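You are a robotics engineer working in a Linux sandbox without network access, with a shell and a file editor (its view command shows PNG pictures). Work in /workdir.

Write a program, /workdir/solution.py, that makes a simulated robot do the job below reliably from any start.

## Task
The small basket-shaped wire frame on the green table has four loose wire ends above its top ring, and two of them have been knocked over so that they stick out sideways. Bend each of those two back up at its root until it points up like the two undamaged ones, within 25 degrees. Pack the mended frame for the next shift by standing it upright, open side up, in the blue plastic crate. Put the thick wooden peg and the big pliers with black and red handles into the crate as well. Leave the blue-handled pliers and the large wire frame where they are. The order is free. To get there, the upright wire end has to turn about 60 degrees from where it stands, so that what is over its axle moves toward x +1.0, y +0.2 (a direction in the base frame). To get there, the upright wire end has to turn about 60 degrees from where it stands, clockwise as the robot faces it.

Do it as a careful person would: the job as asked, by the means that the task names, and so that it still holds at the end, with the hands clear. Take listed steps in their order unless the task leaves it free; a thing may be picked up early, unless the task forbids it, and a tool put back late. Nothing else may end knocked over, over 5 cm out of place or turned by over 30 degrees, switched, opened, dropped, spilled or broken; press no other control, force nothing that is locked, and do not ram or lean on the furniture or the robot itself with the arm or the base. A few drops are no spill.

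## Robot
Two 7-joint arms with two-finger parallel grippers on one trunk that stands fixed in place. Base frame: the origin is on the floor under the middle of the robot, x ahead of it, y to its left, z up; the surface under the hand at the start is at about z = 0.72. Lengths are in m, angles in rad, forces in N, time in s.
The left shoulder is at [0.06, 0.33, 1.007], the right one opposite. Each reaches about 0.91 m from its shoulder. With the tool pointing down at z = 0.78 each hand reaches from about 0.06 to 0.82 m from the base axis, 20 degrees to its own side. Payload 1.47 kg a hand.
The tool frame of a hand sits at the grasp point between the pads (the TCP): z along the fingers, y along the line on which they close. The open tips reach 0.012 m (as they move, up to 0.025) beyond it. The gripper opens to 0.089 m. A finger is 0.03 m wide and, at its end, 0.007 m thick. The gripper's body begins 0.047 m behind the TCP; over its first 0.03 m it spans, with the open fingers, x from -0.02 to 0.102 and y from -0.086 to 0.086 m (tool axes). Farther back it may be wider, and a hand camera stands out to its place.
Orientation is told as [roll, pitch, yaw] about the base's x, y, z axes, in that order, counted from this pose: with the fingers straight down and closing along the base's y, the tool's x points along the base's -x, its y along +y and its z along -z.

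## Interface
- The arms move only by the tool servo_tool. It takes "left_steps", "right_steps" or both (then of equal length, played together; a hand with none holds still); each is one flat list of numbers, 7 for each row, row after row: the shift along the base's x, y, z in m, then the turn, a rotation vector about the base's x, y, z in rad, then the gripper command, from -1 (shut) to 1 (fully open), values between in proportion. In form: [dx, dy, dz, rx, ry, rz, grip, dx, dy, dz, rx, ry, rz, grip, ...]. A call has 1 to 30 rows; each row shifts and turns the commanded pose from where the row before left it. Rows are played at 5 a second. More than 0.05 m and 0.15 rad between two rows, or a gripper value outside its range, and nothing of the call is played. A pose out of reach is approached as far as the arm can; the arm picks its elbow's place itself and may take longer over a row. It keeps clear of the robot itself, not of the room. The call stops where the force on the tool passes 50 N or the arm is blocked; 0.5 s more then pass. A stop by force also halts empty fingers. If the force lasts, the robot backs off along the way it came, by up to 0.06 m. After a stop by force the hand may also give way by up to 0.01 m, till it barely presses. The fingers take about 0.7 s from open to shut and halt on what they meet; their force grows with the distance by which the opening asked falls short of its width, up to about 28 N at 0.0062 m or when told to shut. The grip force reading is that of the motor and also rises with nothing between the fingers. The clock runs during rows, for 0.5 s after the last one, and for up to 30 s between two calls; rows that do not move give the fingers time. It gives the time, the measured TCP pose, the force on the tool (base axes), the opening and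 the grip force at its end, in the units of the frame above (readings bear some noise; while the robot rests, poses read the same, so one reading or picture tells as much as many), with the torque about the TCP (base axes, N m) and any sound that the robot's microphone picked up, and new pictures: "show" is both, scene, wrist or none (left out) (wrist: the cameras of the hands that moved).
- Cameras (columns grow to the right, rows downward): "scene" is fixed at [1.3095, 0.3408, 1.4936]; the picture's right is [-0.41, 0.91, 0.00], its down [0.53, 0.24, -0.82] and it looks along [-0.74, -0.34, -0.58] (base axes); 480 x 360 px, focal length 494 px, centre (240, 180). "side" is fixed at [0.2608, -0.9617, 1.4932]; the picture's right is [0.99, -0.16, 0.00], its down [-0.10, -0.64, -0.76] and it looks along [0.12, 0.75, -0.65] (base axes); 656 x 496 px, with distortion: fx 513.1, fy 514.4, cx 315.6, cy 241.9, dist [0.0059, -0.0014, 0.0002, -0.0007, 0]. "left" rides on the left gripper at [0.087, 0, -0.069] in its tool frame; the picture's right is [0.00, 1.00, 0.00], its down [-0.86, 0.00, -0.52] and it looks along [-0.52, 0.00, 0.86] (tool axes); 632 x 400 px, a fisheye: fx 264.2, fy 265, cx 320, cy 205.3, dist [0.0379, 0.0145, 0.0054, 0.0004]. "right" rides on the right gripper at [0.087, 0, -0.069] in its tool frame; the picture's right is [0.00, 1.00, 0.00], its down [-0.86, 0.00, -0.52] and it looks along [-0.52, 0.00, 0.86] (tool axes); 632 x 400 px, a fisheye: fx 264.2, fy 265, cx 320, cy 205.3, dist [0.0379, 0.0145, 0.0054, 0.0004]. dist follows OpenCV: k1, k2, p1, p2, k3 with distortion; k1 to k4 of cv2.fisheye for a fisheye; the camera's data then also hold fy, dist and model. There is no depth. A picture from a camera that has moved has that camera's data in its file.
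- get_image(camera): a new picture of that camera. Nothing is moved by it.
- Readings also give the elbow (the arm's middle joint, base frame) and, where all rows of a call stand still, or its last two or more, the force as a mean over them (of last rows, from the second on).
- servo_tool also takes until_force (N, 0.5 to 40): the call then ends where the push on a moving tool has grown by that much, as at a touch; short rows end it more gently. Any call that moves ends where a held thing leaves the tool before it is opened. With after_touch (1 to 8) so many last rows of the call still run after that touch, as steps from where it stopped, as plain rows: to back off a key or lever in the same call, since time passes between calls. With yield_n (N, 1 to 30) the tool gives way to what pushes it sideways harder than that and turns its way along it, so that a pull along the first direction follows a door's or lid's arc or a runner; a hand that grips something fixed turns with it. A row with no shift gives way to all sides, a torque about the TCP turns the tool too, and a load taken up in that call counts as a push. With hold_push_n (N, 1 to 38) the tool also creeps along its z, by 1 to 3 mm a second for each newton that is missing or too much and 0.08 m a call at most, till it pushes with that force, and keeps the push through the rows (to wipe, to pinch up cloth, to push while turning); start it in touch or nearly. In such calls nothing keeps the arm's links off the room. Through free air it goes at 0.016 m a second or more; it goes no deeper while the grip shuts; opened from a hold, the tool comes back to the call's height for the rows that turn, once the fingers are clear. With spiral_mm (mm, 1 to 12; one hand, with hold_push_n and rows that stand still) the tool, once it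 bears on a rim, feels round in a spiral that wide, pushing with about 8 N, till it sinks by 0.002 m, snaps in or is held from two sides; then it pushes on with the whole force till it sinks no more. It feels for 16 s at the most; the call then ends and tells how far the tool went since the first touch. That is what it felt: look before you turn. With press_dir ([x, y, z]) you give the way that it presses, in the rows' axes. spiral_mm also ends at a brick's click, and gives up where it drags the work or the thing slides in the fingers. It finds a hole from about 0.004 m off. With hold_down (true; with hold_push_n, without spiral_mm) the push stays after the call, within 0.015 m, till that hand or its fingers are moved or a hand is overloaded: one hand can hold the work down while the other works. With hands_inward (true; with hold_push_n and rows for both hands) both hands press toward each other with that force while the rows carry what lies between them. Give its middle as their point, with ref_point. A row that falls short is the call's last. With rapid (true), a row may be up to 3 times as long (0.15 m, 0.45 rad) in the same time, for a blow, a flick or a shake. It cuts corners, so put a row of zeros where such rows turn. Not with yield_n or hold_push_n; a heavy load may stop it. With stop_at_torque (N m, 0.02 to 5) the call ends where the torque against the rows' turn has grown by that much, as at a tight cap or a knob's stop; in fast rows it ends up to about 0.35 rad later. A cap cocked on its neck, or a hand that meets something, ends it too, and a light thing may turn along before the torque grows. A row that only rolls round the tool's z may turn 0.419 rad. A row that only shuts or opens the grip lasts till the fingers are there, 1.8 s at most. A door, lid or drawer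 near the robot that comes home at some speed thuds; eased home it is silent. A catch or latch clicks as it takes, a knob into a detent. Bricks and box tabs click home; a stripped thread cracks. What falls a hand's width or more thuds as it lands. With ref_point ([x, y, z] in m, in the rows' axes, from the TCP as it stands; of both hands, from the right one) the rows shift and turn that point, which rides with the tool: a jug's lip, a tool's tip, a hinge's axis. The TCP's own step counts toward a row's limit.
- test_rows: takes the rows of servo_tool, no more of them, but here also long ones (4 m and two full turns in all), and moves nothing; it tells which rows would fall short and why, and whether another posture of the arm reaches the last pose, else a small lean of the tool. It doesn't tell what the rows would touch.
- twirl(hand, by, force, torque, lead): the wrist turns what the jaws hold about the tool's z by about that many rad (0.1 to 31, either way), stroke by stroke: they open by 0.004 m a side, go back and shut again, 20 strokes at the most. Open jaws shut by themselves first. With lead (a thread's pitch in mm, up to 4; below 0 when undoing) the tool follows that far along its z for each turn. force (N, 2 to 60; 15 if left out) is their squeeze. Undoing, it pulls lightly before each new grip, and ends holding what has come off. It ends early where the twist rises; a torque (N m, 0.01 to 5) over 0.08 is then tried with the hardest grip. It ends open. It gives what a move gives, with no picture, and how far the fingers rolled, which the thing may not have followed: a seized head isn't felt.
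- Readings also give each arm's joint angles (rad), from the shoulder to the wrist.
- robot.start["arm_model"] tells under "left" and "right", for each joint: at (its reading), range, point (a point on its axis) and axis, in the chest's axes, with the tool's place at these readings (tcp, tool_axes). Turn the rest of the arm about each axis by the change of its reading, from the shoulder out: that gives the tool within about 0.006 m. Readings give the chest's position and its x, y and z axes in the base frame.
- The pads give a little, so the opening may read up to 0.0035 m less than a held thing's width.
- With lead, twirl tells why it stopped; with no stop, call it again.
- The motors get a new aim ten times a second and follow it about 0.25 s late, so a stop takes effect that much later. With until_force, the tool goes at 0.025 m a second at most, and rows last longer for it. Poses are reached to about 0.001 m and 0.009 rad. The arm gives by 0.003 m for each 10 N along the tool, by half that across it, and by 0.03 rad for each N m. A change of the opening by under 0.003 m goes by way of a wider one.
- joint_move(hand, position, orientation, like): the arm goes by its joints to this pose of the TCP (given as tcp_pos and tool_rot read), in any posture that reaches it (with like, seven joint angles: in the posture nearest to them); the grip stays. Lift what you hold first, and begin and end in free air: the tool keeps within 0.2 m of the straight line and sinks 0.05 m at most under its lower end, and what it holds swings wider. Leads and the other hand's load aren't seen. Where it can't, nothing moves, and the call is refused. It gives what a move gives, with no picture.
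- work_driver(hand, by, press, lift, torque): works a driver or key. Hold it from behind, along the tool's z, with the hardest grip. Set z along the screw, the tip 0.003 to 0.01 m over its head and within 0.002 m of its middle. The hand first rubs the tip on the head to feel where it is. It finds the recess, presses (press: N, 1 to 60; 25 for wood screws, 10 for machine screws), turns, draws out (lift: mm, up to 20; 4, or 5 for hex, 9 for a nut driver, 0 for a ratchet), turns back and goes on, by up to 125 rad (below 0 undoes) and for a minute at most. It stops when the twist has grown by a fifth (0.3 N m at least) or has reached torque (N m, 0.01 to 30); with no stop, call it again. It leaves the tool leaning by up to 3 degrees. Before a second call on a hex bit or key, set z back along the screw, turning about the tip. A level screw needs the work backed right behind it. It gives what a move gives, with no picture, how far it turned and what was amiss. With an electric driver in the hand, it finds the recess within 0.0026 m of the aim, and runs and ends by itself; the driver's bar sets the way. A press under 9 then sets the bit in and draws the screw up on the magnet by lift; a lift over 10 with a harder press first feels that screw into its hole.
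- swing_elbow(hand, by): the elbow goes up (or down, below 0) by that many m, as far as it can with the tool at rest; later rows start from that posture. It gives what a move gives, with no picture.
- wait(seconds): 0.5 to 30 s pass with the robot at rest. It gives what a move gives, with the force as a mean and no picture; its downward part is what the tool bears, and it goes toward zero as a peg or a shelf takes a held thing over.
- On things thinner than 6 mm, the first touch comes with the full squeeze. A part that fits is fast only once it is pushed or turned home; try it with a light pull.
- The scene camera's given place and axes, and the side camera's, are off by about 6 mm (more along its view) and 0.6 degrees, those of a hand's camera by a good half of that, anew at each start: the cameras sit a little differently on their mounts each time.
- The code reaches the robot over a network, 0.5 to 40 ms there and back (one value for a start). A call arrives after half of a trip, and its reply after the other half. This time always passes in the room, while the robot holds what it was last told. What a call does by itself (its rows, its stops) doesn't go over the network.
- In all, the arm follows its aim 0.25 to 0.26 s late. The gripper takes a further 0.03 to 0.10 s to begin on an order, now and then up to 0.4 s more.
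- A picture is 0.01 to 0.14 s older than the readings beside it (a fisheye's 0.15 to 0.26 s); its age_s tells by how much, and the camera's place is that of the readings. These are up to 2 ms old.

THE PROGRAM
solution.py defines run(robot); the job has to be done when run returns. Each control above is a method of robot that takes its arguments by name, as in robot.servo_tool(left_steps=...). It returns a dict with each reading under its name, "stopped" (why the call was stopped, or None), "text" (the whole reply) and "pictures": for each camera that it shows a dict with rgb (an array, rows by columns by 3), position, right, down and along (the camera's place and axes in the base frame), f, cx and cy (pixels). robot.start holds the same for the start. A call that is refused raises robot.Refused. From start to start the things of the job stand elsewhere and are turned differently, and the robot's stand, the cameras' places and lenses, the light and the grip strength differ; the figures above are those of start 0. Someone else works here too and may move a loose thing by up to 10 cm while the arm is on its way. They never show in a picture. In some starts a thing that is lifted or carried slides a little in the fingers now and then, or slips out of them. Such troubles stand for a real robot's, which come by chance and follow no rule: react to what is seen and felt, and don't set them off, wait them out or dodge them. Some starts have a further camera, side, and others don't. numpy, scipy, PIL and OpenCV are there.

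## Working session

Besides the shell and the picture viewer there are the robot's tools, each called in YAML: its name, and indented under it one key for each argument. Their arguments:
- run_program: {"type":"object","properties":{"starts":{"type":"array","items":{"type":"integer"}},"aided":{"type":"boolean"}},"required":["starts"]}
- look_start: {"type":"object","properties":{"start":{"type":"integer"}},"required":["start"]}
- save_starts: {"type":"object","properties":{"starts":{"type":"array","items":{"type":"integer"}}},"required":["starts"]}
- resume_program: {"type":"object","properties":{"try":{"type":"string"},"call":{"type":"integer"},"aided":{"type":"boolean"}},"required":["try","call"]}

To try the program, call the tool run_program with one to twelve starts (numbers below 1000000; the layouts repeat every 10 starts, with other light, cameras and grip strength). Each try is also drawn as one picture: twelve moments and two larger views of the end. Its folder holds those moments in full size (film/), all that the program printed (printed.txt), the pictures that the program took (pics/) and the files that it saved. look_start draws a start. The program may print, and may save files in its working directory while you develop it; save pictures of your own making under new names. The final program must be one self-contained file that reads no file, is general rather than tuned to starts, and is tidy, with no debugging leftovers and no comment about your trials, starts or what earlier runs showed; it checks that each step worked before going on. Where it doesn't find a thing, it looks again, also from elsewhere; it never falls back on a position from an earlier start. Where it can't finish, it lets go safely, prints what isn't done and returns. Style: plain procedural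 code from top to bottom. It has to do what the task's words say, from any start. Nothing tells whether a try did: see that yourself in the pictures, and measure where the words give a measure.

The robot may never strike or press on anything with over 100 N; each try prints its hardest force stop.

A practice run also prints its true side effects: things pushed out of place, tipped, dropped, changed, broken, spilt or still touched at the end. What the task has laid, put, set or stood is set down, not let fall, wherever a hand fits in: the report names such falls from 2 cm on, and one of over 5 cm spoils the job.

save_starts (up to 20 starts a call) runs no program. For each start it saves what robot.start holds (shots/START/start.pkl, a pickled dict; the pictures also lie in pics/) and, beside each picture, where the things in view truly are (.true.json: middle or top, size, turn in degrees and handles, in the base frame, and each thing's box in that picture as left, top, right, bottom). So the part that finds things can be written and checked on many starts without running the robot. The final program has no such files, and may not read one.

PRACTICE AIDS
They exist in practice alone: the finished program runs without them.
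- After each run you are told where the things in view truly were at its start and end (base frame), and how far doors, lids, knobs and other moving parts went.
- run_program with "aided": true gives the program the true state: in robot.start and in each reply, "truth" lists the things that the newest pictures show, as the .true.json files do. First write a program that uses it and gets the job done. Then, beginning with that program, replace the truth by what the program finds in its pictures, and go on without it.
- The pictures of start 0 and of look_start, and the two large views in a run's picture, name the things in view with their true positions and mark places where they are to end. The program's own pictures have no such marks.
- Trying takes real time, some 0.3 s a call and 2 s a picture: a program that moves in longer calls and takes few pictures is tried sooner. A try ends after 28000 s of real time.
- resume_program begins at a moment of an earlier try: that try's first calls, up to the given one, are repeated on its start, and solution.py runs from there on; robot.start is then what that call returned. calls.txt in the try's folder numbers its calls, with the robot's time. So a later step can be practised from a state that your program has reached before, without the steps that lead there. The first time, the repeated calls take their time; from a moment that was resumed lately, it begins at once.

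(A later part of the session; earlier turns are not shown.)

```bash
cd /workdir && sed -n 420,900p p4_job.py
```

```text
        spots += [(at, turn, cost) for at, cost in zip(places[fits], costs[fits])]
    return sorted(spots, key=lambda spot: spot[2])


def carry(robot, hand, goal):
    """Take what a hand holds to a pose, low and over bare cloth for as much of the way as can be."""
    start, load = pose_now(hand), load_points(hand)
    room, inside = np.minimum(bare_room(), gap(CLOTH["grid"] + 0.02 * UP)), table_room()

    def risk(way):
        poses = poses_along(start, way)
        height = poses[:, 2] - min(start[2], goal[2])
        track = placed(poses, load[::3])
        free = on_cloth(room, track).min(1)
        sweeps = (height < 0.04) & (free < 0.008) & (HELD[hand][0] != "pliers")   # should it slide down
        falls = 3 * ramp(on_cloth(inside, track.mean(1)), 0.04, 0.0)   # should it slip out
        return np.sum(0.05 + height + 3 * np.maximum(0.06 + 0.2 * height - free, 0) + sweeps + falls)

    points = np.vstack([hand_points(HELD[hand][3]), load])
    stops = plane((start + goal) / 2, np.abs(goal - start)[:2] / 2 + 0.1, 0.02, 0).reshape(-1, 3)
    plain = way_to(hand, goal)
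    ways = [[np.array([*at[:2], start[2], *first[3:]]), np.array([*at[:2], goal[2], *second[3:]]), goal]
            for at in [start, *stops[on_cloth(room, stops) > 0.012]]
            for first, second in ((start, start), (start, goal), (goal, goal))]
    risks = np.array([risk(way) for way in ways]) / risk(plain)
    for wanted, share in ((0.02, 1.0), (0.008, 0.6)):   # a tight way has to be much the lesser risk
        for i in np.argsort(risks)[:np.sum(risks < share)]:
            poses = poses_along(start, ways[i])
            if for_hand(hand, poses)[1].min() > 0 and all(keeps_clear(some, (start, goal), points, wanted)
                                                          for some in (poses[::4], poses)):
                return follow(robot, hand, ways[i])
    if HELD[hand][0] == "pliers" and not in_crate(goal[:3]) and plain[0][2] > goal[2] + 0.1:
        count = round((goal[3] - start[3]) / 0.25)
        way = level_way(hand, start, load, HELD[hand][3], 0.25 * np.arange(min(count, 0) - 3, max(count, 0) + 4),
                        lambda poses: (apart(poses.T, goal) > 0.03) | (np.abs(poses[:, 3] - goal[3]) > 0.2))
        if way and glide(robot, hand, way):
            raise Failed(f"the {hand} hand was stopped on its way")
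    return travel(robot, hand, goal)


def confirm_crate(robot, hand):
    """Make sure, from above it, that the crate still stands where it was measured."""
    crate, pose = SEEN["crate"], pose_now(hand)
    if find_crate(look(robot, hand), crate)["score"] < 0.9:
        with contextlib.suppress(Lost):
            locate_crate(robot)
        if apart(crate["at"], SEEN["crate"]["at"]) > 0.018 or abs(crate["yaw"] - SEEN["crate"]["yaw"]) > 0.08:
            SEEN["crate"]["doubted"] = True
            raise Failed("the pictures no longer show the crate in place")
        SEEN["crate"] = crate
        travel(robot, hand, pose)


def release_opening(hand):
    name, _, _, width = HELD[hand]
    return min(width + (0.03 if name == "frame" else 0.018), OPEN)


def plan_put(robot, hand, spots, room=0.0):
    """The best of some spots with so much room for what a hand holds, or None; the poses are above it and on it."""
    name, thing, *_ = HELD[hand]
    options = []
    for at, turn, cost in spots:
        pose = carried_to(hand, at, turn)
        height = CRATE_H + (0.035 if name == "frame" else 0.06) if in_crate(at) else LIFT
        options.append(([shifted(pose, (height + thing.get("droop", 0)) * UP), pose], cost, (at, turn)))
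    points = np.vstack([hand_points(release_opening(hand)), load_points(hand)])
    plans = [plan for plan in ranked(hand, options, points) if plan["room"] > room]
    if not plans and name == "peg" and not thing["standing"]:   # it may lie on the pliers
        plans = [plan for plan in ranked(hand, options, points, ("pliers",)) if plan["room"] > room]
    return first_reachable(robot, plans, needed=False)


def put(robot, hand, spots=(), room=0.0):
    """Set what a hand holds down at the best of some spots, or else on the table, and draw the hand back."""
    name, thing, *_ = HELD[hand]
    release = release_opening(hand)
    plan = plan_put(robot, hand, spots, room) or plan_put(robot, hand, table_spots(name, thing)[:400])
    if not plan:
        raise Failed(f"there is no place for the {name}")
    (above, down), (at, turn) = plan["poses"], plan["label"]
    carry(robot, hand, above)
    if in_crate(at):
        confirm_crate(robot, hand)
        low = shifted(down, (LIFT + thing.get("droop", 0)) * UP)
        if glide(robot, hand, [low], until_force=5) and pose_now(hand)[2] > low[2] + 0.02:
            thing["droop"] = pose_now(hand)[2] - down[2]   # it may hang that much lower than it did
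            SEEN["crate"]["doubted"] = True
            raise Failed(f"the {name} met something on the way into the crate")
    if not glide(robot, hand, [shifted(down, -0.02 * UP)], 0.002, until_force=3):
        raise Failed(f"the {name} did not come to rest")
    del HELD[hand]
    SEEN[name] = dict(thing, at=at, yaw=thing["yaw"] + turn)
    set_fingers(robot, hand, release)
    move(robot, hand, shifted(pose_now(hand), 0.04 * UP), 0.015, exact=False)
    move(robot, hand, shifted(down, max(above[2] - down[2], 0.11) * UP), exact=False)
    set_fingers(robot, hand, OPEN)


def put_aside(robot):
    """Set what is held down on the table."""
    for hand in list(HELD):
        put(robot, hand)


def get_clear(robot):
    """After a mishap: lift both hands clear, and open those that hold nothing."""
    for hand in SIDE:
        if hand not in HELD and ASKED[hand] < 0.035:
            set_fingers(robot, hand, min(NOW[hand + "_grip_width"] + 0.025, OPEN))
        pose = pose_now(hand)
        if pose[2] < 0.95:
            back = backed(pose, 0.075)
            glide(robot, hand, [back, shifted(back, max(0.95 - back[2], 0) * UP)], 0.02)
        straighten(robot, hand)
        if hand not in HELD and ASKED[hand] < OPEN:
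            set_fingers(robot, hand, OPEN)


# ---------------------------------------------------------------- bending

def pinch_poses(frame, index, leans, skew, across, flip):
    """Poses that hold a wire end at each of some leans, with one of the PINCHES."""
    azimuth = frame["yaw"] + index * np.pi / 2
    root, axle = frame["at"] + RING_R * heading(azimuth) + (RING_H + 0.002) * UP, heading(azimuth + np.pi / 2)
    wire, inward = end_direction(azimuth, [leans, leans - np.pi / 2])
    y = flip * (np.cos(skew) * axle + np.sin(skew) * inward)
    z = -np.cos(across) * wire - np.sin(across) * (np.cos(skew) * inward - np.sin(skew) * axle)
    return poses_of(root + 0.041 * wire, np.stack([np.cross(y, z), y, z], -1))


def stroke_plans(hand, index):
    """Ways to pinch a wire end and swing it up about its root; the poses are before, during and after the stroke."""
    frame, options = SEEN["frame"], []
    swing = frame["leans"][index] - UPRIGHT + GIVE
    leans = frame["leans"][index] - np.linspace(0, swing, int(swing / 0.135) + 2)
    for (skew, across), flip in itertools.product(np.radians(PINCHES), (-1, 1)):
        poses = pinch_poses(frame, index, leans, skew, across, flip)
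        steepest = np.hypot(*poses[:, 4:].T).max()
        if steepest < 1.2:
            cost = 0.01 * (steepest + np.cos(skew)) + 0.003 * (hand != hands()[0])
            options.append(([backed(poses[0], 0.075), *poses, backed(poses[-1], 0.075)], cost, None))
    return ranked(hand, options, hand_points(0.036, first=2), (index,), wanted=0.02)


def easy_to_bend(indices, room, spare):
    """Whether each of these wire ends can be bent up in one stroke, with so much room and reach to spare."""
    return all(any(plan["room"] > room and plan["spare"] > spare for hand in hands() for plan in stroke_plans(hand, i))
               for i in indices)


def bending_spots(indices):
    """The best spots on the table where the frame's bent ends are easy to get at."""
    frame, spots = SEEN["frame"], []
    free = table_spots("frame", frame)[:1500]
    for room, spare in ((0.018, 0.018), (0.012, 0.008)):
        for at, turn, cost in free:
            SEEN["frame"] = dict(frame, at=at, yaw=frame["yaw"] + turn)
            if len(spots) < 12 and easy_to_bend(indices, room, spare):
                spots.append((at, turn, cost))
        if spots:
            break
    SEEN["frame"] = frame
    return spots


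def bend(robot, index):
    """One stroke on a wire end."""
    plans = max(([plan for plan in stroke_plans(hand, index) if plan["room"] > 0.003] for hand in hands()),
                key=lambda plans: plans[0]["merit"] if plans else -1)
    if not plans:
        raise Failed("there is no room to bend a wire end")
    hand = plans[0]["hand"]
    use(robot, hand)
    before, *arc, _ = first_reachable(robot, plans)["poses"]
    SNAGS.append(arc[0])   # should the end stay down, it is taken another way
    travel(robot, hand, before)
    start, *arc = shifted(np.array(arc), confirm(robot, hand, "frame"))
    set_fingers(robot, hand, 0.036)
    move(robot, hand, start, until_force=6)
    confirm(robot, hand, "frame")
    set_fingers(robot, hand, 0.0)
    stopped = glide(robot, hand, arc, turn=0.149)
    set_fingers(robot, hand, 0.036)
    move(robot, hand, backed(pose_now(hand), 0.075), 0.025, exact=False)
    set_fingers(robot, hand, OPEN)
    if stopped:
        raise Failed("a stroke on a wire end was stopped")


def bent_ends(limit):
    """Numbers of the wire ends that lean out by more than so many degrees, the worst first."""
    off = SEEN["frame"]["leans"] - UPRIGHT
    return [int(i) for i in np.argsort(-off) if off[i] > np.radians(limit)]


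# ---------------------------------------------------------------- the job

def attempts(robot, step, count):
    """Repeat a step until it reports that all is well; mishaps are cleared up in between."""
    troubles = []
    for _ in range(count):
        if len(JOLTS) > 2:
            break
        try:
            if step():
                return True
        except (Failed, robot.Refused) as trouble:
            print("Trouble:", trouble)
            troubles.append(str(trouble))
            with contextlib.suppress(Failed, robot.Refused):
                get_clear(robot)
            if isinstance(trouble, Lost) or (troubles.count(str(trouble)) > 3 and not isinstance(trouble, Slipped)):
                break
    return False


def peg_crowds_relay():
    """Whether the peg takes up the place on the table at which the pliers have to change hands."""
    if not {"peg", "pliers"} <= set(SEEN) or apart(SEEN["pliers"]["at"], shoulder(hands()[0])) < 0.72:
        return False
    cramped = table_spots("pliers", SEEN["pliers"])
    peg = SEEN.pop("peg")
    roomy = table_spots("pliers", SEEN["pliers"])
    SEEN["peg"] = peg
    return not cramped or cramped[0][2] > roomy[0][2] + 0.012


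def packed(name):
    """Whether a thing is in the crate, and leaves the frame its place there."""
    if not seen_in_crate(name):
        return False
    if seen_in_crate("frame"):
        return True
    points = outline(name, SEEN[name])
    needed = np.interp(points[:, 2] - TABLE - CRATE_FLOOR, (0, RING_H), (RINGS[-1][0], RING_R)) + 0.007
    return any(np.all(apart(crate_place(points).T, (0.08, v)) > needed) for v in (-0.02, 0, 0.02))


def pack(robot, name):
    """Bring a thing into the crate; by way of the table if only the far hand reaches it, or for a better grip."""
    rooms = itertools.chain([0.007, 0.007, 0.003], itertools.repeat(0.0))

    def step():
        if "doubted" in SEEN["crate"]:
            put_aside(robot)
            locate_crate(robot)
        if not HELD:
            locate(robot, name)
            if packed(name):
                return True
            pick(robot, name)
        packer = hands()[0]
        if packer in HELD and HELD[packer][0] == name:
            put(robot, packer, crate_spots(packer), next(rooms))
        else:
            put_aside(robot)
    return attempts(robot, step, 16)


def mend(robot):
    """Bend the wire ends up; the frame is first moved to a freer place where the hands lack room."""
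    done = []

    def step():
        put_aside(robot)
        locate(robot, "frame")
        bent = bent_ends(10 if done.count("stroke") < 5 else 18)
        if not bent:
            return True
        spots = done.count("move") < 3 and not easy_to_bend(bent, 0.01, 0.004) and bending_spots(bent)
        if spots:
            pick(robot, "frame")
            done.append("move")
            put(robot, *HELD, spots)
        else:
            bend(robot, bent[0])
            done.append("stroke")
    return attempts(robot, step, 14)


def still_to_do(robot):
    """Look into the crate, and list what is not as it should be."""
    undone = []
    for name in ("pliers", "peg", "frame"):
        if not attempts(robot, lambda: locate(robot, name) or True, 2) or not seen_in_crate(name):
            undone.append(name)
    if "frame" not in SEEN or np.abs(SEEN["frame"]["leans"] - UPRIGHT).max() > np.radians(20):
        undone.append("wire ends")
    return undone


def let_go(robot):
    """Leave both hands empty and clear of everything."""
    with contextlib.suppress(Failed, robot.Refused):
        for hand in list(HELD):
            glide(robot, hand, [shifted(pose_now(hand), (TABLE - pose_now(hand)[2]) * UP)], 0.005, until_force=3)
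            HELD.pop(hand)
            set_fingers(robot, hand, min(NOW[hand + "_grip_width"] + 0.02, OPEN))
            get_clear(robot)
        for hand in SIDE:
            park(robot, hand)


def run(robot):
    for store in (NOW, ASKED, SEEN, HELD, CLOTH, SNAGS, JOLTS):
        store.clear()
    NOW.update(robot.start)
    ASKED.update(left=OPEN, right=OPEN)
    CLOTH["grid"] = plane(MIDDLE, EXTENT, CELL, TABLE)
    CLOTH["votes"] = np.zeros(CLOTH["grid"].shape[:2])
    CLOTH["taken"] = CLOTH["votes"] > 0
    undone = ["pliers", "peg", "wire ends", "frame"]
    attempts(robot, lambda: survey(robot), 2)
    for _ in range(2 if "crate" in SEEN else 0):
        if "pliers" in undone and peg_crowds_relay():
            pack(robot, "peg")
        pliers_packed = "pliers" not in undone or pack(robot, "pliers")
        if "wire ends" in undone:
            mend(robot)
        if not pliers_packed:   # once the frame is in the crate, a hand has little room beside it
            pack(robot, "pliers")
        if "wire ends" in undone or "frame" in undone:
            pack(robot, "frame")
        if "peg" in undone:
            pack(robot, "peg")
        attempts(robot, lambda: put_aside(robot) or True, 3)
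        undone = still_to_do(robot)
        if not undone:
            break
    let_go(robot)
    for name in undone:
        print("Not done:", "the wire ends do not all stand up" if name == "wire ends" else f"packing the {name}")
```

```bash
cd /workdir && cat sh.py; ls runs/052_start116/pics | grep png | sed -n 1,50p | tr '\n' ' '
```

```text
"""sh.py RUN first count [scale]: montage of a final-build try's pictures, with the pliers finder's reading"""
import sys
A=sys.argv[1:]; sys.argv=[sys.argv[0],'none']
exec(open('/workdir/chk.py').read().split('tiles=[]')[0].replace('bak/solution_final_a.py','solution.py'))
ps=[p for p in sorted(glob.glob(f'/workdir/runs/{A[0]}/pics/*.png')) if int(os.path.basename(p)[:3])>=int(A[1])][:int(A[2])]
k=float(A[3]) if len(A)>3 else .8; T=[]
for p in ps:
    pic,place=load(p); t=S.find_pliers(pic,np.array([*place[:2],.72]),.2,.72)
    print(os.path.basename(p),np.round(place,3),(f"pliers {np.round(t['at'][:2],3)} yaw {np.degrees(t['yaw']):.0f} spr {np.degrees(t['spread']):.0f} sc {t['score']:.2f}" if t['score']>.3 else ''))
    im=cv2.resize(cv2.imread(p),None,fx=k,fy=k,interpolation=cv2.INTER_AREA); cv2.putText(im,os.path.basename(p)[:-4],(5,20),0,0.6,(0,255,255),2); T.append(im)
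T+=[T[0]*0]*(-len(T)%3)
cv2.imwrite('/workdir/v/m.png',np.vstack([np.hstack(T[i:i+3]) for i in range(0,len(T),3)]))
000_left.png 000_right.png 000_scene.png 000_side.png 005_left.png 010_right.png 016_left.png 021_left.png 025_left.png 030_left.png 034_left.png 041_left.png 048_left.png 054_left.png 061_left.png 066_left.png 071_left.png 077_left.png 093_left.png 098_left.png 102_left.png 107_left.png 113_left.png 130_left.png 135_left.png 139_left.png 149_right.png 153_right.png 169_left.png 176_left.png 183_left.png 188_left.png 192_left.png 202_left.png 209_left.png 213_left.png 219_left.png 223_left.png 229_left.png 239_left.png 250_left.png 254_left.png 258_left.png 263_left.png 276_left.png 287_left.png 291_left.png 295_left.png 299_left.png 304_left.png 
```

```bash
cd /workdir && python3 sh.py 052_start116 41 12 0.75; cat p3_move.py
```

```text
041_left.png [ 0.317 -0.275  0.981] pliers [ 0.325 -0.299] yaw 271 spr 1 sc 0.88
048_left.png [ 0.325 -0.279  0.832] pliers [ 0.325 -0.309] yaw 271 spr 0 sc 0.93
054_left.png [ 0.324 -0.285  0.744] pliers [ 0.369 -0.235] yaw 209 spr 0 sc 0.82
061_left.png [ 0.313 -0.275  0.981] pliers [ 0.369 -0.236] yaw 210 spr 0 sc 0.88
066_left.png [ 0.368 -0.236  0.98 ] pliers [ 0.368 -0.236] yaw 210 spr 0 sc 0.89
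071_left.png [ 0.384 -0.226  0.832] pliers [ 0.364 -0.235] yaw 210 spr 0 sc 0.91
077_left.png [ 0.382 -0.225  0.74 ] pliers [ 0.368 -0.233] yaw 210 spr 0 sc 0.65
093_left.png [0.51  0.334 0.98 ] pliers [0.485 0.311] yaw 243 spr 0 sc 0.90
098_left.png [0.565 0.092 0.982] pliers [0.477 0.301] yaw 93 spr 0 sc 0.53
102_left.png [0.58  0.017 0.979] 
107_left.png [0.466 0.091 0.898] 
113_left.png [0.469 0.09  0.805] 


# ---------------------------------------------------------------- room around the things

def pliers_rods(pliers):
    """Both handles and the head, as rods (one end, other end, radius)."""
    ends = [[-0.096, 0.024], [0.02, 0.017], [-0.096, -0.024], [0.02, -0.017], [0.02, 0], [0.095, 0]]
    ends = laid(opened(ends, pliers["spread"]), pliers["at"] + 0.009 * UP, pliers["yaw"])
    return [(a, b, 0.011) for a, b in ends.reshape(3, 2, 3)]


def end_rods(frame):
    azimuths = frame["yaw"] + circle(4)
    roots = frame["at"] + RING_R * heading(azimuths) + RING_H * UP
    return [(a, b, 0.002) for a, b in zip(roots, roots + END_LENGTH * end_direction(azimuths, frame["leans"]))]


def outline(name, thing):
    """Points all over the outside of a thing."""
    if name == "peg":
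        rims = peg_points(thing["at"], None if thing["standing"] else thing["yaw"]).reshape(2, -1, 3)
        return np.linspace(*rims, 5).reshape(-1, 3)
    if name == "pliers":
        offsets = laid([[0.01, 0], [-0.01, 0], [0, 0.01], [0, -0.01]], -0.009 * UP, thing["yaw"])
        return np.vstack([np.linspace(a, b, 5) + offset for a, b, _ in pliers_rods(thing) for offset in offsets])
    rings = (*RINGS, (0.024, 0.0))   # and one on its bottom, so that no thing fits in between
    return np.vstack([thing["at"] + r * heading(circle(24)) + h * UP for r, h in rings]
                     + [np.linspace(a, b, 5) for a, b, _ in end_rods(thing)])


def crate_place(point):
    """A place along and across the crate, from its middle."""
    return ((point - SEEN["crate"]["at"]) @ turned(SEEN["crate"]["yaw"] * UP))[..., :2]


def in_crate(point):
    return "crate" in SEEN and bool(np.all(np.abs(crate_place(point)) < CRATE_HALF - CRATE_WALL / 2))


def seen_in_crate(name):
    return name in SEEN and in_crate(SEEN[name]["at"])


def gap(points, skip=()):
    """Distance of each point from the nearest thing seen, below zero inside it.

    skip names things to leave out, or parts of the small frame: its "basket", or a wire end by its number.
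    """
    columns, rods = [], []
    for name, thing in SEEN.items():
        if name in skip:
            continue
        d = points - thing["at"]
        radius, height = np.hypot(d[..., 0], d[..., 1]), d[..., 2]
        if name == "crate":
            wall = np.abs(crate_place(points)) - CRATE_HALF + CRATE_WALL / 2
            wall = np.linalg.norm(np.maximum(wall, 0), axis=-1) - np.minimum(wall.max(-1), 0)
            columns.append((wall - CRATE_WALL / 2, height - CRATE_H))
        elif name == "big frame":
            columns.append((radius - BIG_R, height - BIG_H))
        elif name == "frame":
            rods += [rod for i, rod in enumerate(end_rods(thing)) if i not in skip]
            if "basket" not in skip:
                columns.append((radius - RING_R - 0.002, height - RING_H - 0.002))
        elif name == "pliers":
            rods += pliers_rods(thing)
        elif thing["standing"]:
            columns.append((radius - PEG_R, height - PEG_H))
        else:
            rods.append((*laid([[-0.05, 0], [0.05, 0]], thing["at"] + PEG_R * UP, thing["yaw"]), PEG_R))
    least = np.ones(points.shape[:-1])
    for beside, above in columns:
        outside = np.hypot(np.maximum(beside, 0), np.maximum(above, 0))
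        least = np.minimum(least, outside + np.minimum(np.maximum(beside, above), 0))
    for a, b, radius in rods:
        part = np.clip((points - a) @ (b - a) / ((b - a) @ (b - a)), 0, 1)
        least = np.minimum(least, np.linalg.norm(points - a - part[..., None] * (b - a), axis=-1) - radius)
    return least


def hand_points(opening, first=0):
    """Points on the outside of the hand's boxes, from the given box on, in the tool frame."""
    points = []
    for low, high in hand_boxes(opening)[first:]:
        counts = np.minimum(np.ceil((high - low) / 0.015).astype(int) + 1, 7)
        grid = np.stack(np.meshgrid(*map(np.linspace, low, high, counts)), -1).reshape(-1, 3)
        points.append(grid[np.any((grid == low) | (grid == high), -1)])
    return np.vstack(points)


def load_points(hand):
    """Points of the thing that a hand holds, in its tool frame."""
    if hand not in HELD:
        return np.zeros((0, 3))
    name, thing, pose, _ = HELD[hand]
    points = outline(name, thing)
    if "droop" in thing:
        points = np.vstack([points, points - thing["droop"] * UP])
    return (points - pose[:3]) @ axes_of(pose)


def placed(poses, points):
    """For each pose, where some points of the tool frame are in the base frame."""
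    poses = np.atleast_2d(poses)
    return poses[:, None, :3] + points @ np.swapaxes(axes_of(poses), 1, 2)


def clearance(poses, points, skip=()):
    """For each pose, the least gap between the things seen and some points of the tool frame."""
    return gap(placed(poses, points), skip).min(1)


def keeps_clear(poses, ends, points, wanted):
    """Whether poses keep so far from each thing; less will do near an end of the way that is closer to it."""
    for name in SEEN:
        others = set(SEEN) - {name}
        near = [clearance(end, points, others) - 0.004 + 0.2 * apart(poses.T, end) for end in ends]
        if np.any(clearance(poses, points, others) < np.minimum(np.min(near, 0), wanted)):
            return False
    return True


# ---------------------------------------------------------------- poses
# A pose is [x, y, z, yaw, tilt about x, tilt about y]. The yaw is not wrapped: the wrist has end stops.

def make_pose(at, yaw, lean=0.0, toward=0.0):
    """The hand points down, but for its back, which leans toward an azimuth."""
    return np.array([*at, yaw, *(lean * heading(toward + np.pi / 2))[:2]])


def axes_of(pose):
    tilt = np.concatenate([pose[..., 4:], np.zeros_like(pose[..., :1])], -1)
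    return turned(tilt) @ turned(pose[..., 3:4] * UP) @ DOWN_POSE


def shifted(pose, by):
    return pose + np.array([*by, 0, 0, 0])


def backed(pose, by):
    """The pose drawn back along its fingers."""
    return shifted(pose, -by * axes_of(pose)[:, 2])


def poses_of(places, axes):
    """The poses that have these places and tool axes, in turn."""
    tilts = np.cross(UP, -axes[:, :, 2])
    sines = np.linalg.norm(tilts, axis=1, keepdims=True)
    tilts *= np.arctan2(sines, -axes[:, 2:, 2]) / (sines + 1e-12)
    x, y, _ = -(turned(-tilts) @ axes)[:, :, 0].T
    return np.column_stack([places, np.unwrap(np.arctan2(y, x)), tilts[:, :2]])


def pose_now(hand):
    axes = Rotation.from_euler("xyz", NOW[hand + "_tool_rot"]).as_matrix() @ DOWN_POSE
    pose = poses_of([NOW[hand + "_tcp_pos"]], axes[None])[0]
    arm = pose[:3] - WRIST_BACK * axes[:, 2] - shoulder(hand)
    rough = np.arctan2(arm[1], arm[0]) + SIDE[hand] * (NOW[hand + "_joint angles"][-1] + np.pi)
    pose[3] = rough + wrap(pose[3] - rough)
    return pose


def for_hand(hand, poses):
    """The poses with the last one's yaw between this wrist's end stops, and the reach that each leaves to spare.

    Reach also runs out where the hand comes in line with the forearm, as the wrist may flip over there.
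    """
    poses, side = np.array(poses), SIDE[hand]
    along = axes_of(poses)[..., 2]
    arm = poses[:, :3] - WRIST_BACK * along - shoulder(hand)
    out = arm - np.sum(arm * along, 1, keepdims=True) * along
    wrist = arm - WRIST_ASIDE * out / np.linalg.norm(out, axis=1, keepdims=True)
    stretch, azimuth = np.linalg.norm(wrist, axis=1), np.arctan2(arm[:, 1], arm[:, 0])
    sag = np.arccos(np.clip((stretch ** 2 + FOREARM ** 2 - UPPER_ARM ** 2) / (2 * stretch * FOREARM), -1, 1))
    pitch = np.arcsin(wrist[:, 2] / stretch) - sag - 0.222
    bent = np.sum(along * heading(azimuth), 1) * np.sin(pitch) - along[:, 2] * np.cos(pitch)
    twist = side * (poses[:, 3] - azimuth)
    whole_turns = twist[-1] - twist[-1] % (2 * np.pi)
    poses[:, 3] -= side * whole_turns
    twist_left = np.pi - 0.12 - np.abs(twist - whole_turns - np.pi)
    limits = UPPER_ARM + FOREARM - stretch, stretch - 0.15, arm[:, 0] - 0.14, 0.12 * twist_left, 0.1 * bent + 0.008
    return poses, np.min(limits, 0)


def poses_along(start, goals, step=0.045, turn=0.125):
    """Poses from the start through the goals in straight lines, at most so far apart."""
    poses = [start]
    for goal in goals:
        change = goal - poses[-1]
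        count = int(np.ceil(max(np.linalg.norm(change[:3]) / step, np.linalg.norm(change[3:]) / turn)))
        poses += list(np.linspace(poses[-1], goal, count + 1)[1:])
    return np.array(poses)


def rows_along(hand, poses):
    """The rows that take a hand from each of the poses to the next."""
    axes = axes_of(poses)
    turns = Rotation.from_matrix(axes[1:] @ np.swapaxes(axes[:-1], 1, 2)).as_rotvec()
    grip = np.full(len(turns), 2 * ASKED[hand] / OPEN - 1)
    return np.column_stack([np.diff(poses[:, :3], axis=0), turns, grip]).tolist()


def snags_among(poses):
    return sum(np.linalg.norm(pose[:3] - old[:3]) < 0.015 and np.abs(axes_of(pose) - axes_of(old)).max() < 0.3
               for old in SNAGS for pose in poses)


def ranked(hand, options, points, skip=(), wanted=0.025):
    """The options (poses, cost, label) that a hand can reach, best first, with their room up to that wanted."""
    plans, yaw = [], pose_now(hand)[3]
    for poses, cost, label in options:
        poses, spares = for_hand(hand, poses)
        spare = spares.min()
        if spare > 0.004:
            room = min(clearance(poses, points, skip).min(), wanted) - 0.012 * snags_among(poses)
            merit = room + 0.3 * min(spare, 0.035) - cost - 0.0004 * abs(poses[0, 3] - yaw)
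            plans.append({"hand": hand, "poses": poses, "room": room, "spare": spare, "merit": merit, "label": label})
    return sorted(plans, key=lambda plan: -plan["merit"])


def first_reachable(robot, plans, needed=True):
    """The first of the plans that the robot's own check passes."""
    for plan in plans[:15]:
        hand = plan["hand"]
        rows = rows_along(hand, poses_along(pose_now(hand), plan["poses"], 0.3, 0.8))
        if not any("fall short" in key for key in robot.test_rows(**{hand + "_steps": sum(rows, [])})):
            return plan
    if needed:
        raise Failed("no way for a hand to get there")
    return None


# ---------------------------------------------------------------- moving

def play(robot, hand, rows, **options):
    """Play rows, and tell why they were stopped, if they were."""
    NOW.update(robot.servo_tool(**{hand + "_steps": sum(rows, [])}, **options))
    if "passed its limit" in str(NOW["stopped"]):
        JOLTS.append(NOW[hand + "_tcp_pos"])
    if hand in HELD and ("left the tool" in str(NOW["stopped"]) or NOW[hand + "_grip_width"] < 0.3 * HELD[hand][3]):
        name, thing, *_ = HELD.pop(hand)
        x, y, _ = NOW[hand + "_tcp_pos"]
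        SEEN[name] = dict(thing, at=np.array([x, y, TABLE]))
        raise Slipped(f"the {name} slipped out of the fingers")
    return NOW["stopped"]


def glide(robot, hand, goals, step=0.045, turn=0.125, **options):
    """Move through poses in straight lines, gently when loaded; tell why the move was stopped, if it was."""
    if hand in HELD:
        step, turn = min(step, 0.018), min(turn, 0.08)
    poses = poses_along(pose_now(hand), goals, step, turn)
    for i in range(0, len(poses) - 1, 28):
        part = poses[i:i + 29]
        if hand in HELD:
            part = np.pad(part, ((2, 2), (0, 0)), "edge")
            part = (part[:-2] + part[1:-1] + part[2:]) / 3
        stopped = play(robot, hand, rows_along(hand, part), **options)
        if stopped:
            return stopped
    return None


def move(robot, hand, goal, step=0.045, exact=True, **options):
    """Move in a straight line, and make sure of getting there."""
    for _ in range(3):
        if glide(robot, hand, [goal], step, **options):
            raise Failed(f"the {hand} hand was stopped on its way")
        miss = np.abs(pose_now(hand) - goal)
        if not exact or (miss[:3].max() < 0.004 and miss[3:].max() < 0.04):
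            return
    raise Failed(f"the {hand} hand fell short")


def way_to(hand, goal):
    """The corners of the lowest way to a pose that clears everything: straight, or up, across and down."""
    start = pose_now(hand)
    points = np.vstack([hand_points(ASKED[hand]), load_points(hand)])

    def free(a, b):
        return keeps_clear(poses_along(a, [b], 0.02), (start, goal), points, 0.035)

    if free(start, goal):
        return [goal]
    for z in np.arange(max(start[2], goal[2]) if hand in HELD else start[2], 1.2, 0.02):
        corners = [shifted(pose, max(z - pose[2], 0) * UP) for pose in (start, goal)]
        if free(*corners):
            break
    return [*corners, goal]


def follow(robot, hand, way, exact=True):
    for corner in way[:-1]:
        if np.abs(corner - pose_now(hand)).max() > 0.005:
            move(robot, hand, corner, exact=False)
    move(robot, hand, way[-1], exact=exact)


def travel(robot, hand, goal, exact=True):
    follow(robot, hand, way_to(hand, goal), exact)


def set_fingers(robot, hand, *openings):
    """Take the fingers through some openings; give the one that they come to."""
    ASKED[hand] = openings[-1]
    play(robot, hand, [[0.0] * 6 + [2 * opening / OPEN - 1] for opening in openings])
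    return NOW[hand + "_grip_width"]


def park(robot, hand):
    side = SIDE[hand]
    goal = make_pose((0.3, side * 0.56, 1.12), side * 1.4)
    if apart(pose_now(hand), goal) > 0.03:
        travel(robot, hand, goal, exact=False)


def straighten(robot, hand):
    """Stretch an arm whose elbow has bent backward; so bent, it lets the hand go up but not inward."""
    if NOW[hand + "_joint angles"][3] < ELBOW_STRAIGHT:
        glide(robot, hand, [shifted(pose_now(hand), 0.1 * UP)])


def unwind(robot, hand):
    """Bring an empty arm back to a plain posture if its shoulder has wound up, its elbow sunk or its wrist flipped."""
    joints, pose = NOW[hand + "_joint angles"], pose_now(hand)
    wound = max(abs(joints[0]), abs(joints[2]), abs(joints[4])) > 1.9
    if hand in HELD or not (wound or joints[3] < ELBOW_STRAIGHT or NOW[hand + "_elbow"][2] < 1.12):
        return
    base = shoulder(hand)
    azimuth = np.arctan2(pose[1] - base[1], pose[0] - base[0])
    at = base + min(apart(pose, base), 0.5) * heading(azimuth) + 0.15 * UP
    twist = np.clip(SIDE[hand] * (pose[3] - azimuth), 0.5, 5.7)
    yaw = azimuth + SIDE[hand] * twist
    high = make_pose(at, yaw)
    if joints[5] < 0:   # a flipped wrist bends too little to point down from up there
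        high = np.array([*at, *pose[3:]]) + make_pose((0, 0, 0), 0, -0.7, azimuth)
    for _ in range(3):
        straighten(robot, hand)
        travel(robot, hand, high, exact=False)
        if NOW[hand + "_tcp_pos"][2] > at[2] - 0.06:
            break
    else:   # a move by the joints swings wide
        raise Failed(f"the {hand} arm does not get up")
    like = [-SIDE[hand] * azimuth, 0.0, 0.0, 1.7, 0.0, 1.6, twist - np.pi]
    NOW.update(robot.joint_move(hand=hand, position=at.tolist(), orientation=[0.0, 0.0, float(wrap(yaw))],
                                like=[float(angle) for angle in like]))
    if NOW["stopped"]:
        raise Failed(f"the {hand} arm was stopped on its way")
```

View /workdir/v/m.png

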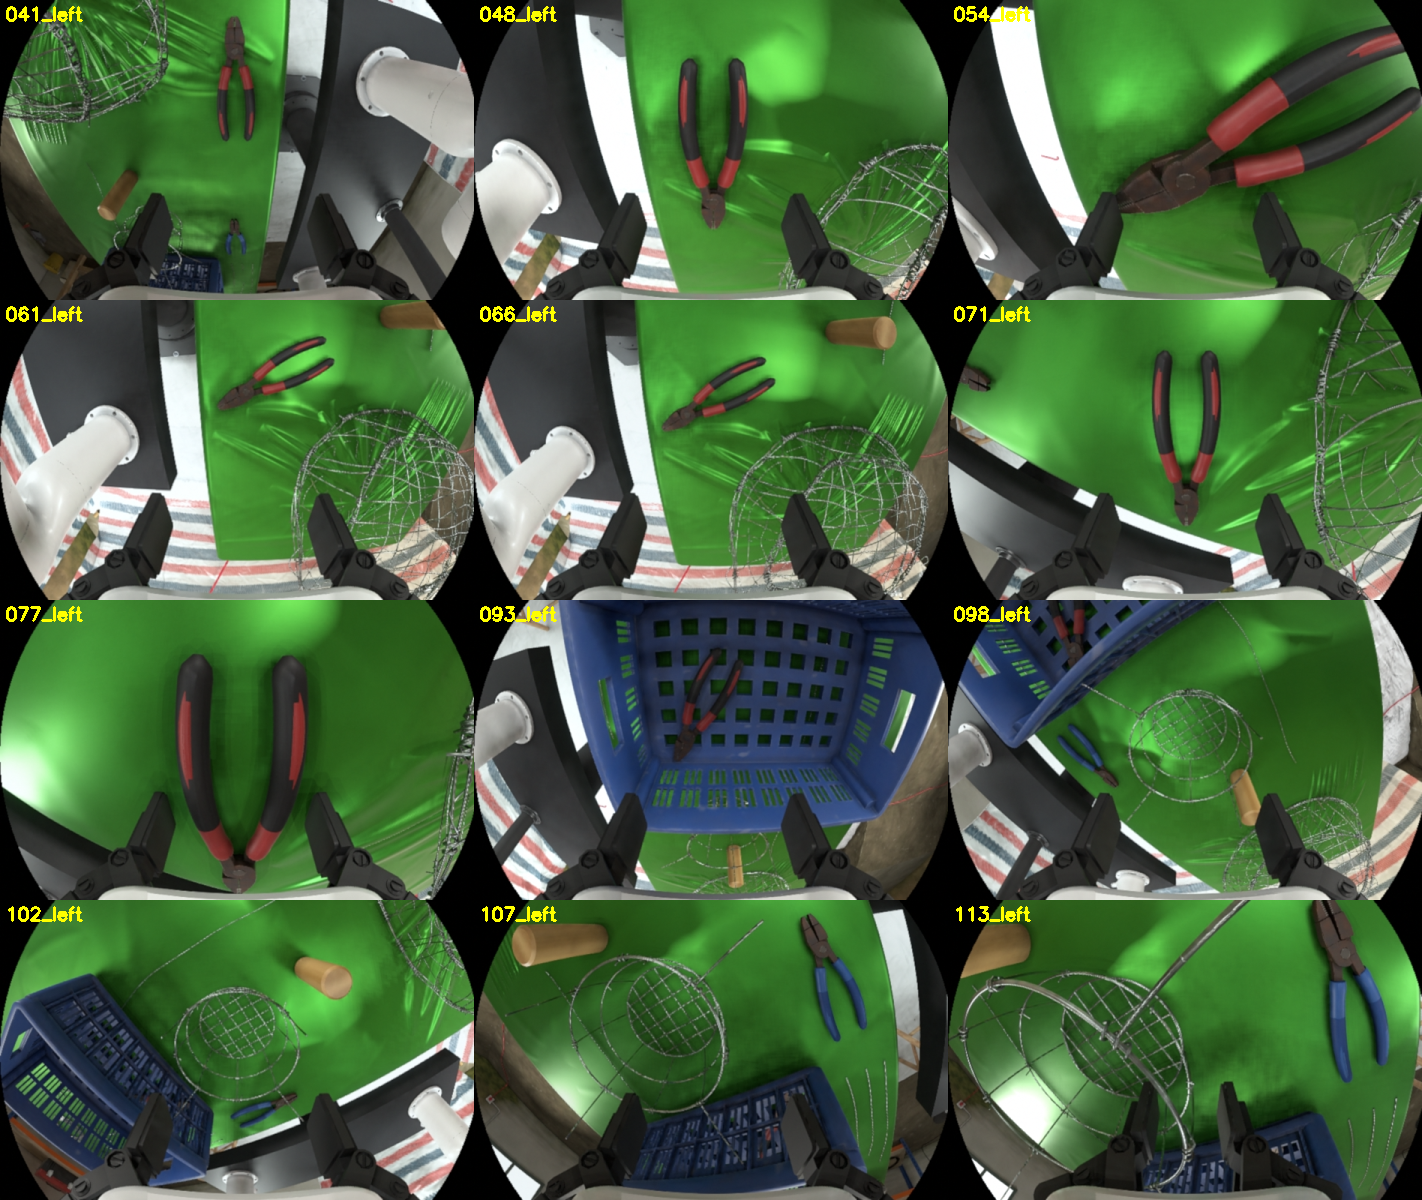

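```bash
cd /workdir && python3 sh.py 052_start112 41 18 0.62; cp v/m.png v/m112.png; echo; python3 sh.py 052_start111 41 15 0.62; cp v/m.png v/m111.png; echo; python3 sh.py 052_start110 41 24 0.55; cp v/m.png v/m110.png
```

```text
044_left.png [ 0.364 -0.258  0.831] pliers [ 0.369 -0.279] yaw 277 spr 1 sc 0.89
050_left.png [ 0.368 -0.259  0.74 ] pliers [ 0.369 -0.28 ] yaw 277 spr 0 sc 0.71
066_left.png [ 0.409 -0.187  0.98 ] pliers [ 0.401 -0.206] yaw 266 spr 0 sc 0.89
071_left.png [ 0.401 -0.187  0.831] pliers [ 0.409 -0.208] yaw 266 spr 0 sc 0.94
082_left.png [ 0.409 -0.207  0.981] pliers [ 0.391 -0.262] yaw 313 spr 31 sc 0.87
087_left.png [ 0.376 -0.236  0.981] pliers [ 0.391 -0.262] yaw 313 spr 31 sc 0.87
093_left.png [ 0.403 -0.277  0.831] pliers [ 0.389 -0.26 ] yaw 314 spr 30 sc 0.90
100_left.png [ 0.403 -0.277  0.742] pliers [ 0.389 -0.26 ] yaw 313 spr 29 sc 0.77
113_left.png [ 0.375 -0.235  0.981] pliers [ 0.393 -0.26 ] yaw 313 spr 0 sc 0.86
118_left.png [ 0.38  -0.247  0.829] pliers [ 0.388 -0.267] yaw 313 spr 0 sc 0.89
124_left.png [ 0.374 -0.252  0.741] pliers [ 0.388 -0.267] yaw 313 spr 0 sc 0.73
137_left.png [ 0.406 -0.193  0.979] pliers [ 0.397 -0.242] yaw 296 spr 0 sc 0.89
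142_left.png [ 0.389 -0.226  0.832] pliers [ 0.399 -0.244] yaw 296 spr 0 sc 0.90
148_left.png [ 0.387 -0.225  0.739] pliers [ 0.399 -0.243] yaw 296 spr 0 sc 0.71
159_left.png [0.565 0.328 0.987] pliers [0.502 0.413] yaw 90 spr 10 sc 0.70
171_left.png [0.571 0.307 0.981] pliers [0.565 0.306] yaw 271 spr 1 sc 0.85
175_left.png [ 0.564 -0.046  0.977] 
179_left.png [0.612 0.045 0.982] 

045_right.png [ 0.39  -0.519  0.979] pliers [ 0.385 -0.516] yaw 85 spr 1 sc 0.88
050_right.png [ 0.381 -0.533  0.833] pliers [ 0.386 -0.516] yaw 85 spr 0 sc 0.89
056_right.png [ 0.383 -0.535  0.739] pliers [ 0.386 -0.517] yaw 85 spr 0 sc 0.52
081_left.png [ 0.487 -0.157  0.98 ] pliers [ 0.492 -0.161] yaw 85 spr 0 sc 0.88
086_left.png [ 0.492 -0.181  0.832] pliers [ 0.492 -0.16 ] yaw 85 spr 0 sc 0.90
093_left.png [ 0.491 -0.181  0.741] pliers [ 0.492 -0.161] yaw 85 spr 0 sc 0.55
104_left.png [ 0.471 -0.157  0.979] pliers [ 0.492 -0.161] yaw 86 spr 0 sc 0.88
109_left.png [ 0.488 -0.178  0.829] pliers [ 0.493 -0.159] yaw 86 spr 0 sc 0.90
115_left.png [ 0.494 -0.178  0.741] pliers [ 0.493 -0.159] yaw 86 spr 0 sc 0.56
127_left.png [0.621 0.351 0.986] pliers [0.75  0.477] yaw 131 spr 0 sc 0.63
136_left.png [0.625 0.353 0.981] pliers [0.627 0.372] yaw 89 spr 0 sc 0.83
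141_left.png [0.613 0.007 0.98 ] 
145_left.png [0.667 0.092 0.979] pliers [0.615 0.279] yaw 110 spr 24 sc 0.34
151_left.png [ 0.595 -0.022  0.896] 
156_left.png [ 0.597 -0.018  0.807] 

048_right.png [ 0.425 -0.354  0.834] pliers [ 0.435 -0.461] yaw 261 spr 0 sc 0.91
054_right.png [ 0.423 -0.382  0.748] pliers [ 0.448 -0.463] yaw 250 spr 23 sc 0.46
069_left.png [ 0.423 -0.184  0.981] pliers [ 0.491 -0.287] yaw 249 spr 19 sc 0.77
076_right.png [ 0.481 -0.304  0.833] pliers [ 0.497 -0.285] yaw 249 spr 18 sc 0.93
083_right.png [ 0.489 -0.306  0.742] pliers [ 0.498 -0.286] yaw 249 spr 18 sc 0.77
097_left.png [ 0.427 -0.187  0.98 ] pliers [ 0.491 -0.29 ] yaw 249 spr 0 sc 0.76
104_right.png [ 0.497 -0.273  0.827] pliers [ 0.497 -0.289] yaw 249 spr 0 sc 0.94
119_left.png [ 0.427 -0.191  0.981] pliers [ 0.571 -0.314] yaw 267 spr 0 sc 0.72
126_right.png [ 0.541 -0.314  1.021] pliers [ 0.573 -0.311] yaw 268 spr 0 sc 0.90
131_right.png [ 0.567 -0.265  0.834] pliers [ 0.576 -0.313] yaw 268 spr 0 sc 0.94
137_right.png [ 0.556 -0.289  0.744] pliers [ 0.576 -0.312] yaw 268 spr 0 sc 0.48
160_left.png [ 0.45  -0.171  0.981] pliers [ 0.474 -0.225] yaw 116 spr 29 sc 0.89
169_right.png [ 0.554 -0.263  0.831] pliers [ 0.477 -0.222] yaw 116 spr 30 sc 0.75
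175_right.png [ 0.558 -0.261  0.746] pliers [ 0.478 -0.223] yaw 115 spr 30 sc 0.67
190_left.png [ 0.478 -0.178  0.979] pliers [ 0.517 -0.219] yaw 112 spr 31 sc 0.91
196_left.png [ 0.509 -0.2    0.83 ] pliers [ 0.518 -0.22 ] yaw 112 spr 29 sc 0.92
201_left.png [ 0.509 -0.198  0.744] pliers [ 0.518 -0.222] yaw 112 spr 28 sc 0.79
211_left.png [ 0.479 -0.173  0.981] pliers [ 0.513 -0.216] yaw 111 spr 0 sc 0.90
218_right.png [ 0.52  -0.231  0.828] pliers [ 0.517 -0.22 ] yaw 111 spr 0 sc 0.90
223_right.png [ 0.522 -0.236  0.738] pliers [ 0.519 -0.223] yaw 111 spr 0 sc 0.55
242_left.png [ 0.471 -0.152  0.982] pliers [ 0.507 -0.2  ] yaw 150 spr 0 sc 0.92
246_left.png [ 0.507 -0.186  0.831] pliers [ 0.507 -0.202] yaw 150 spr 0 sc 0.93
252_left.png [ 0.523 -0.21   0.737] pliers [ 0.512 -0.205] yaw 150 spr 0 sc 0.60
265_left.png [ 0.476 -0.16   0.981] pliers [ 0.486 -0.174] yaw 152 spr 0 sc 0.93
```

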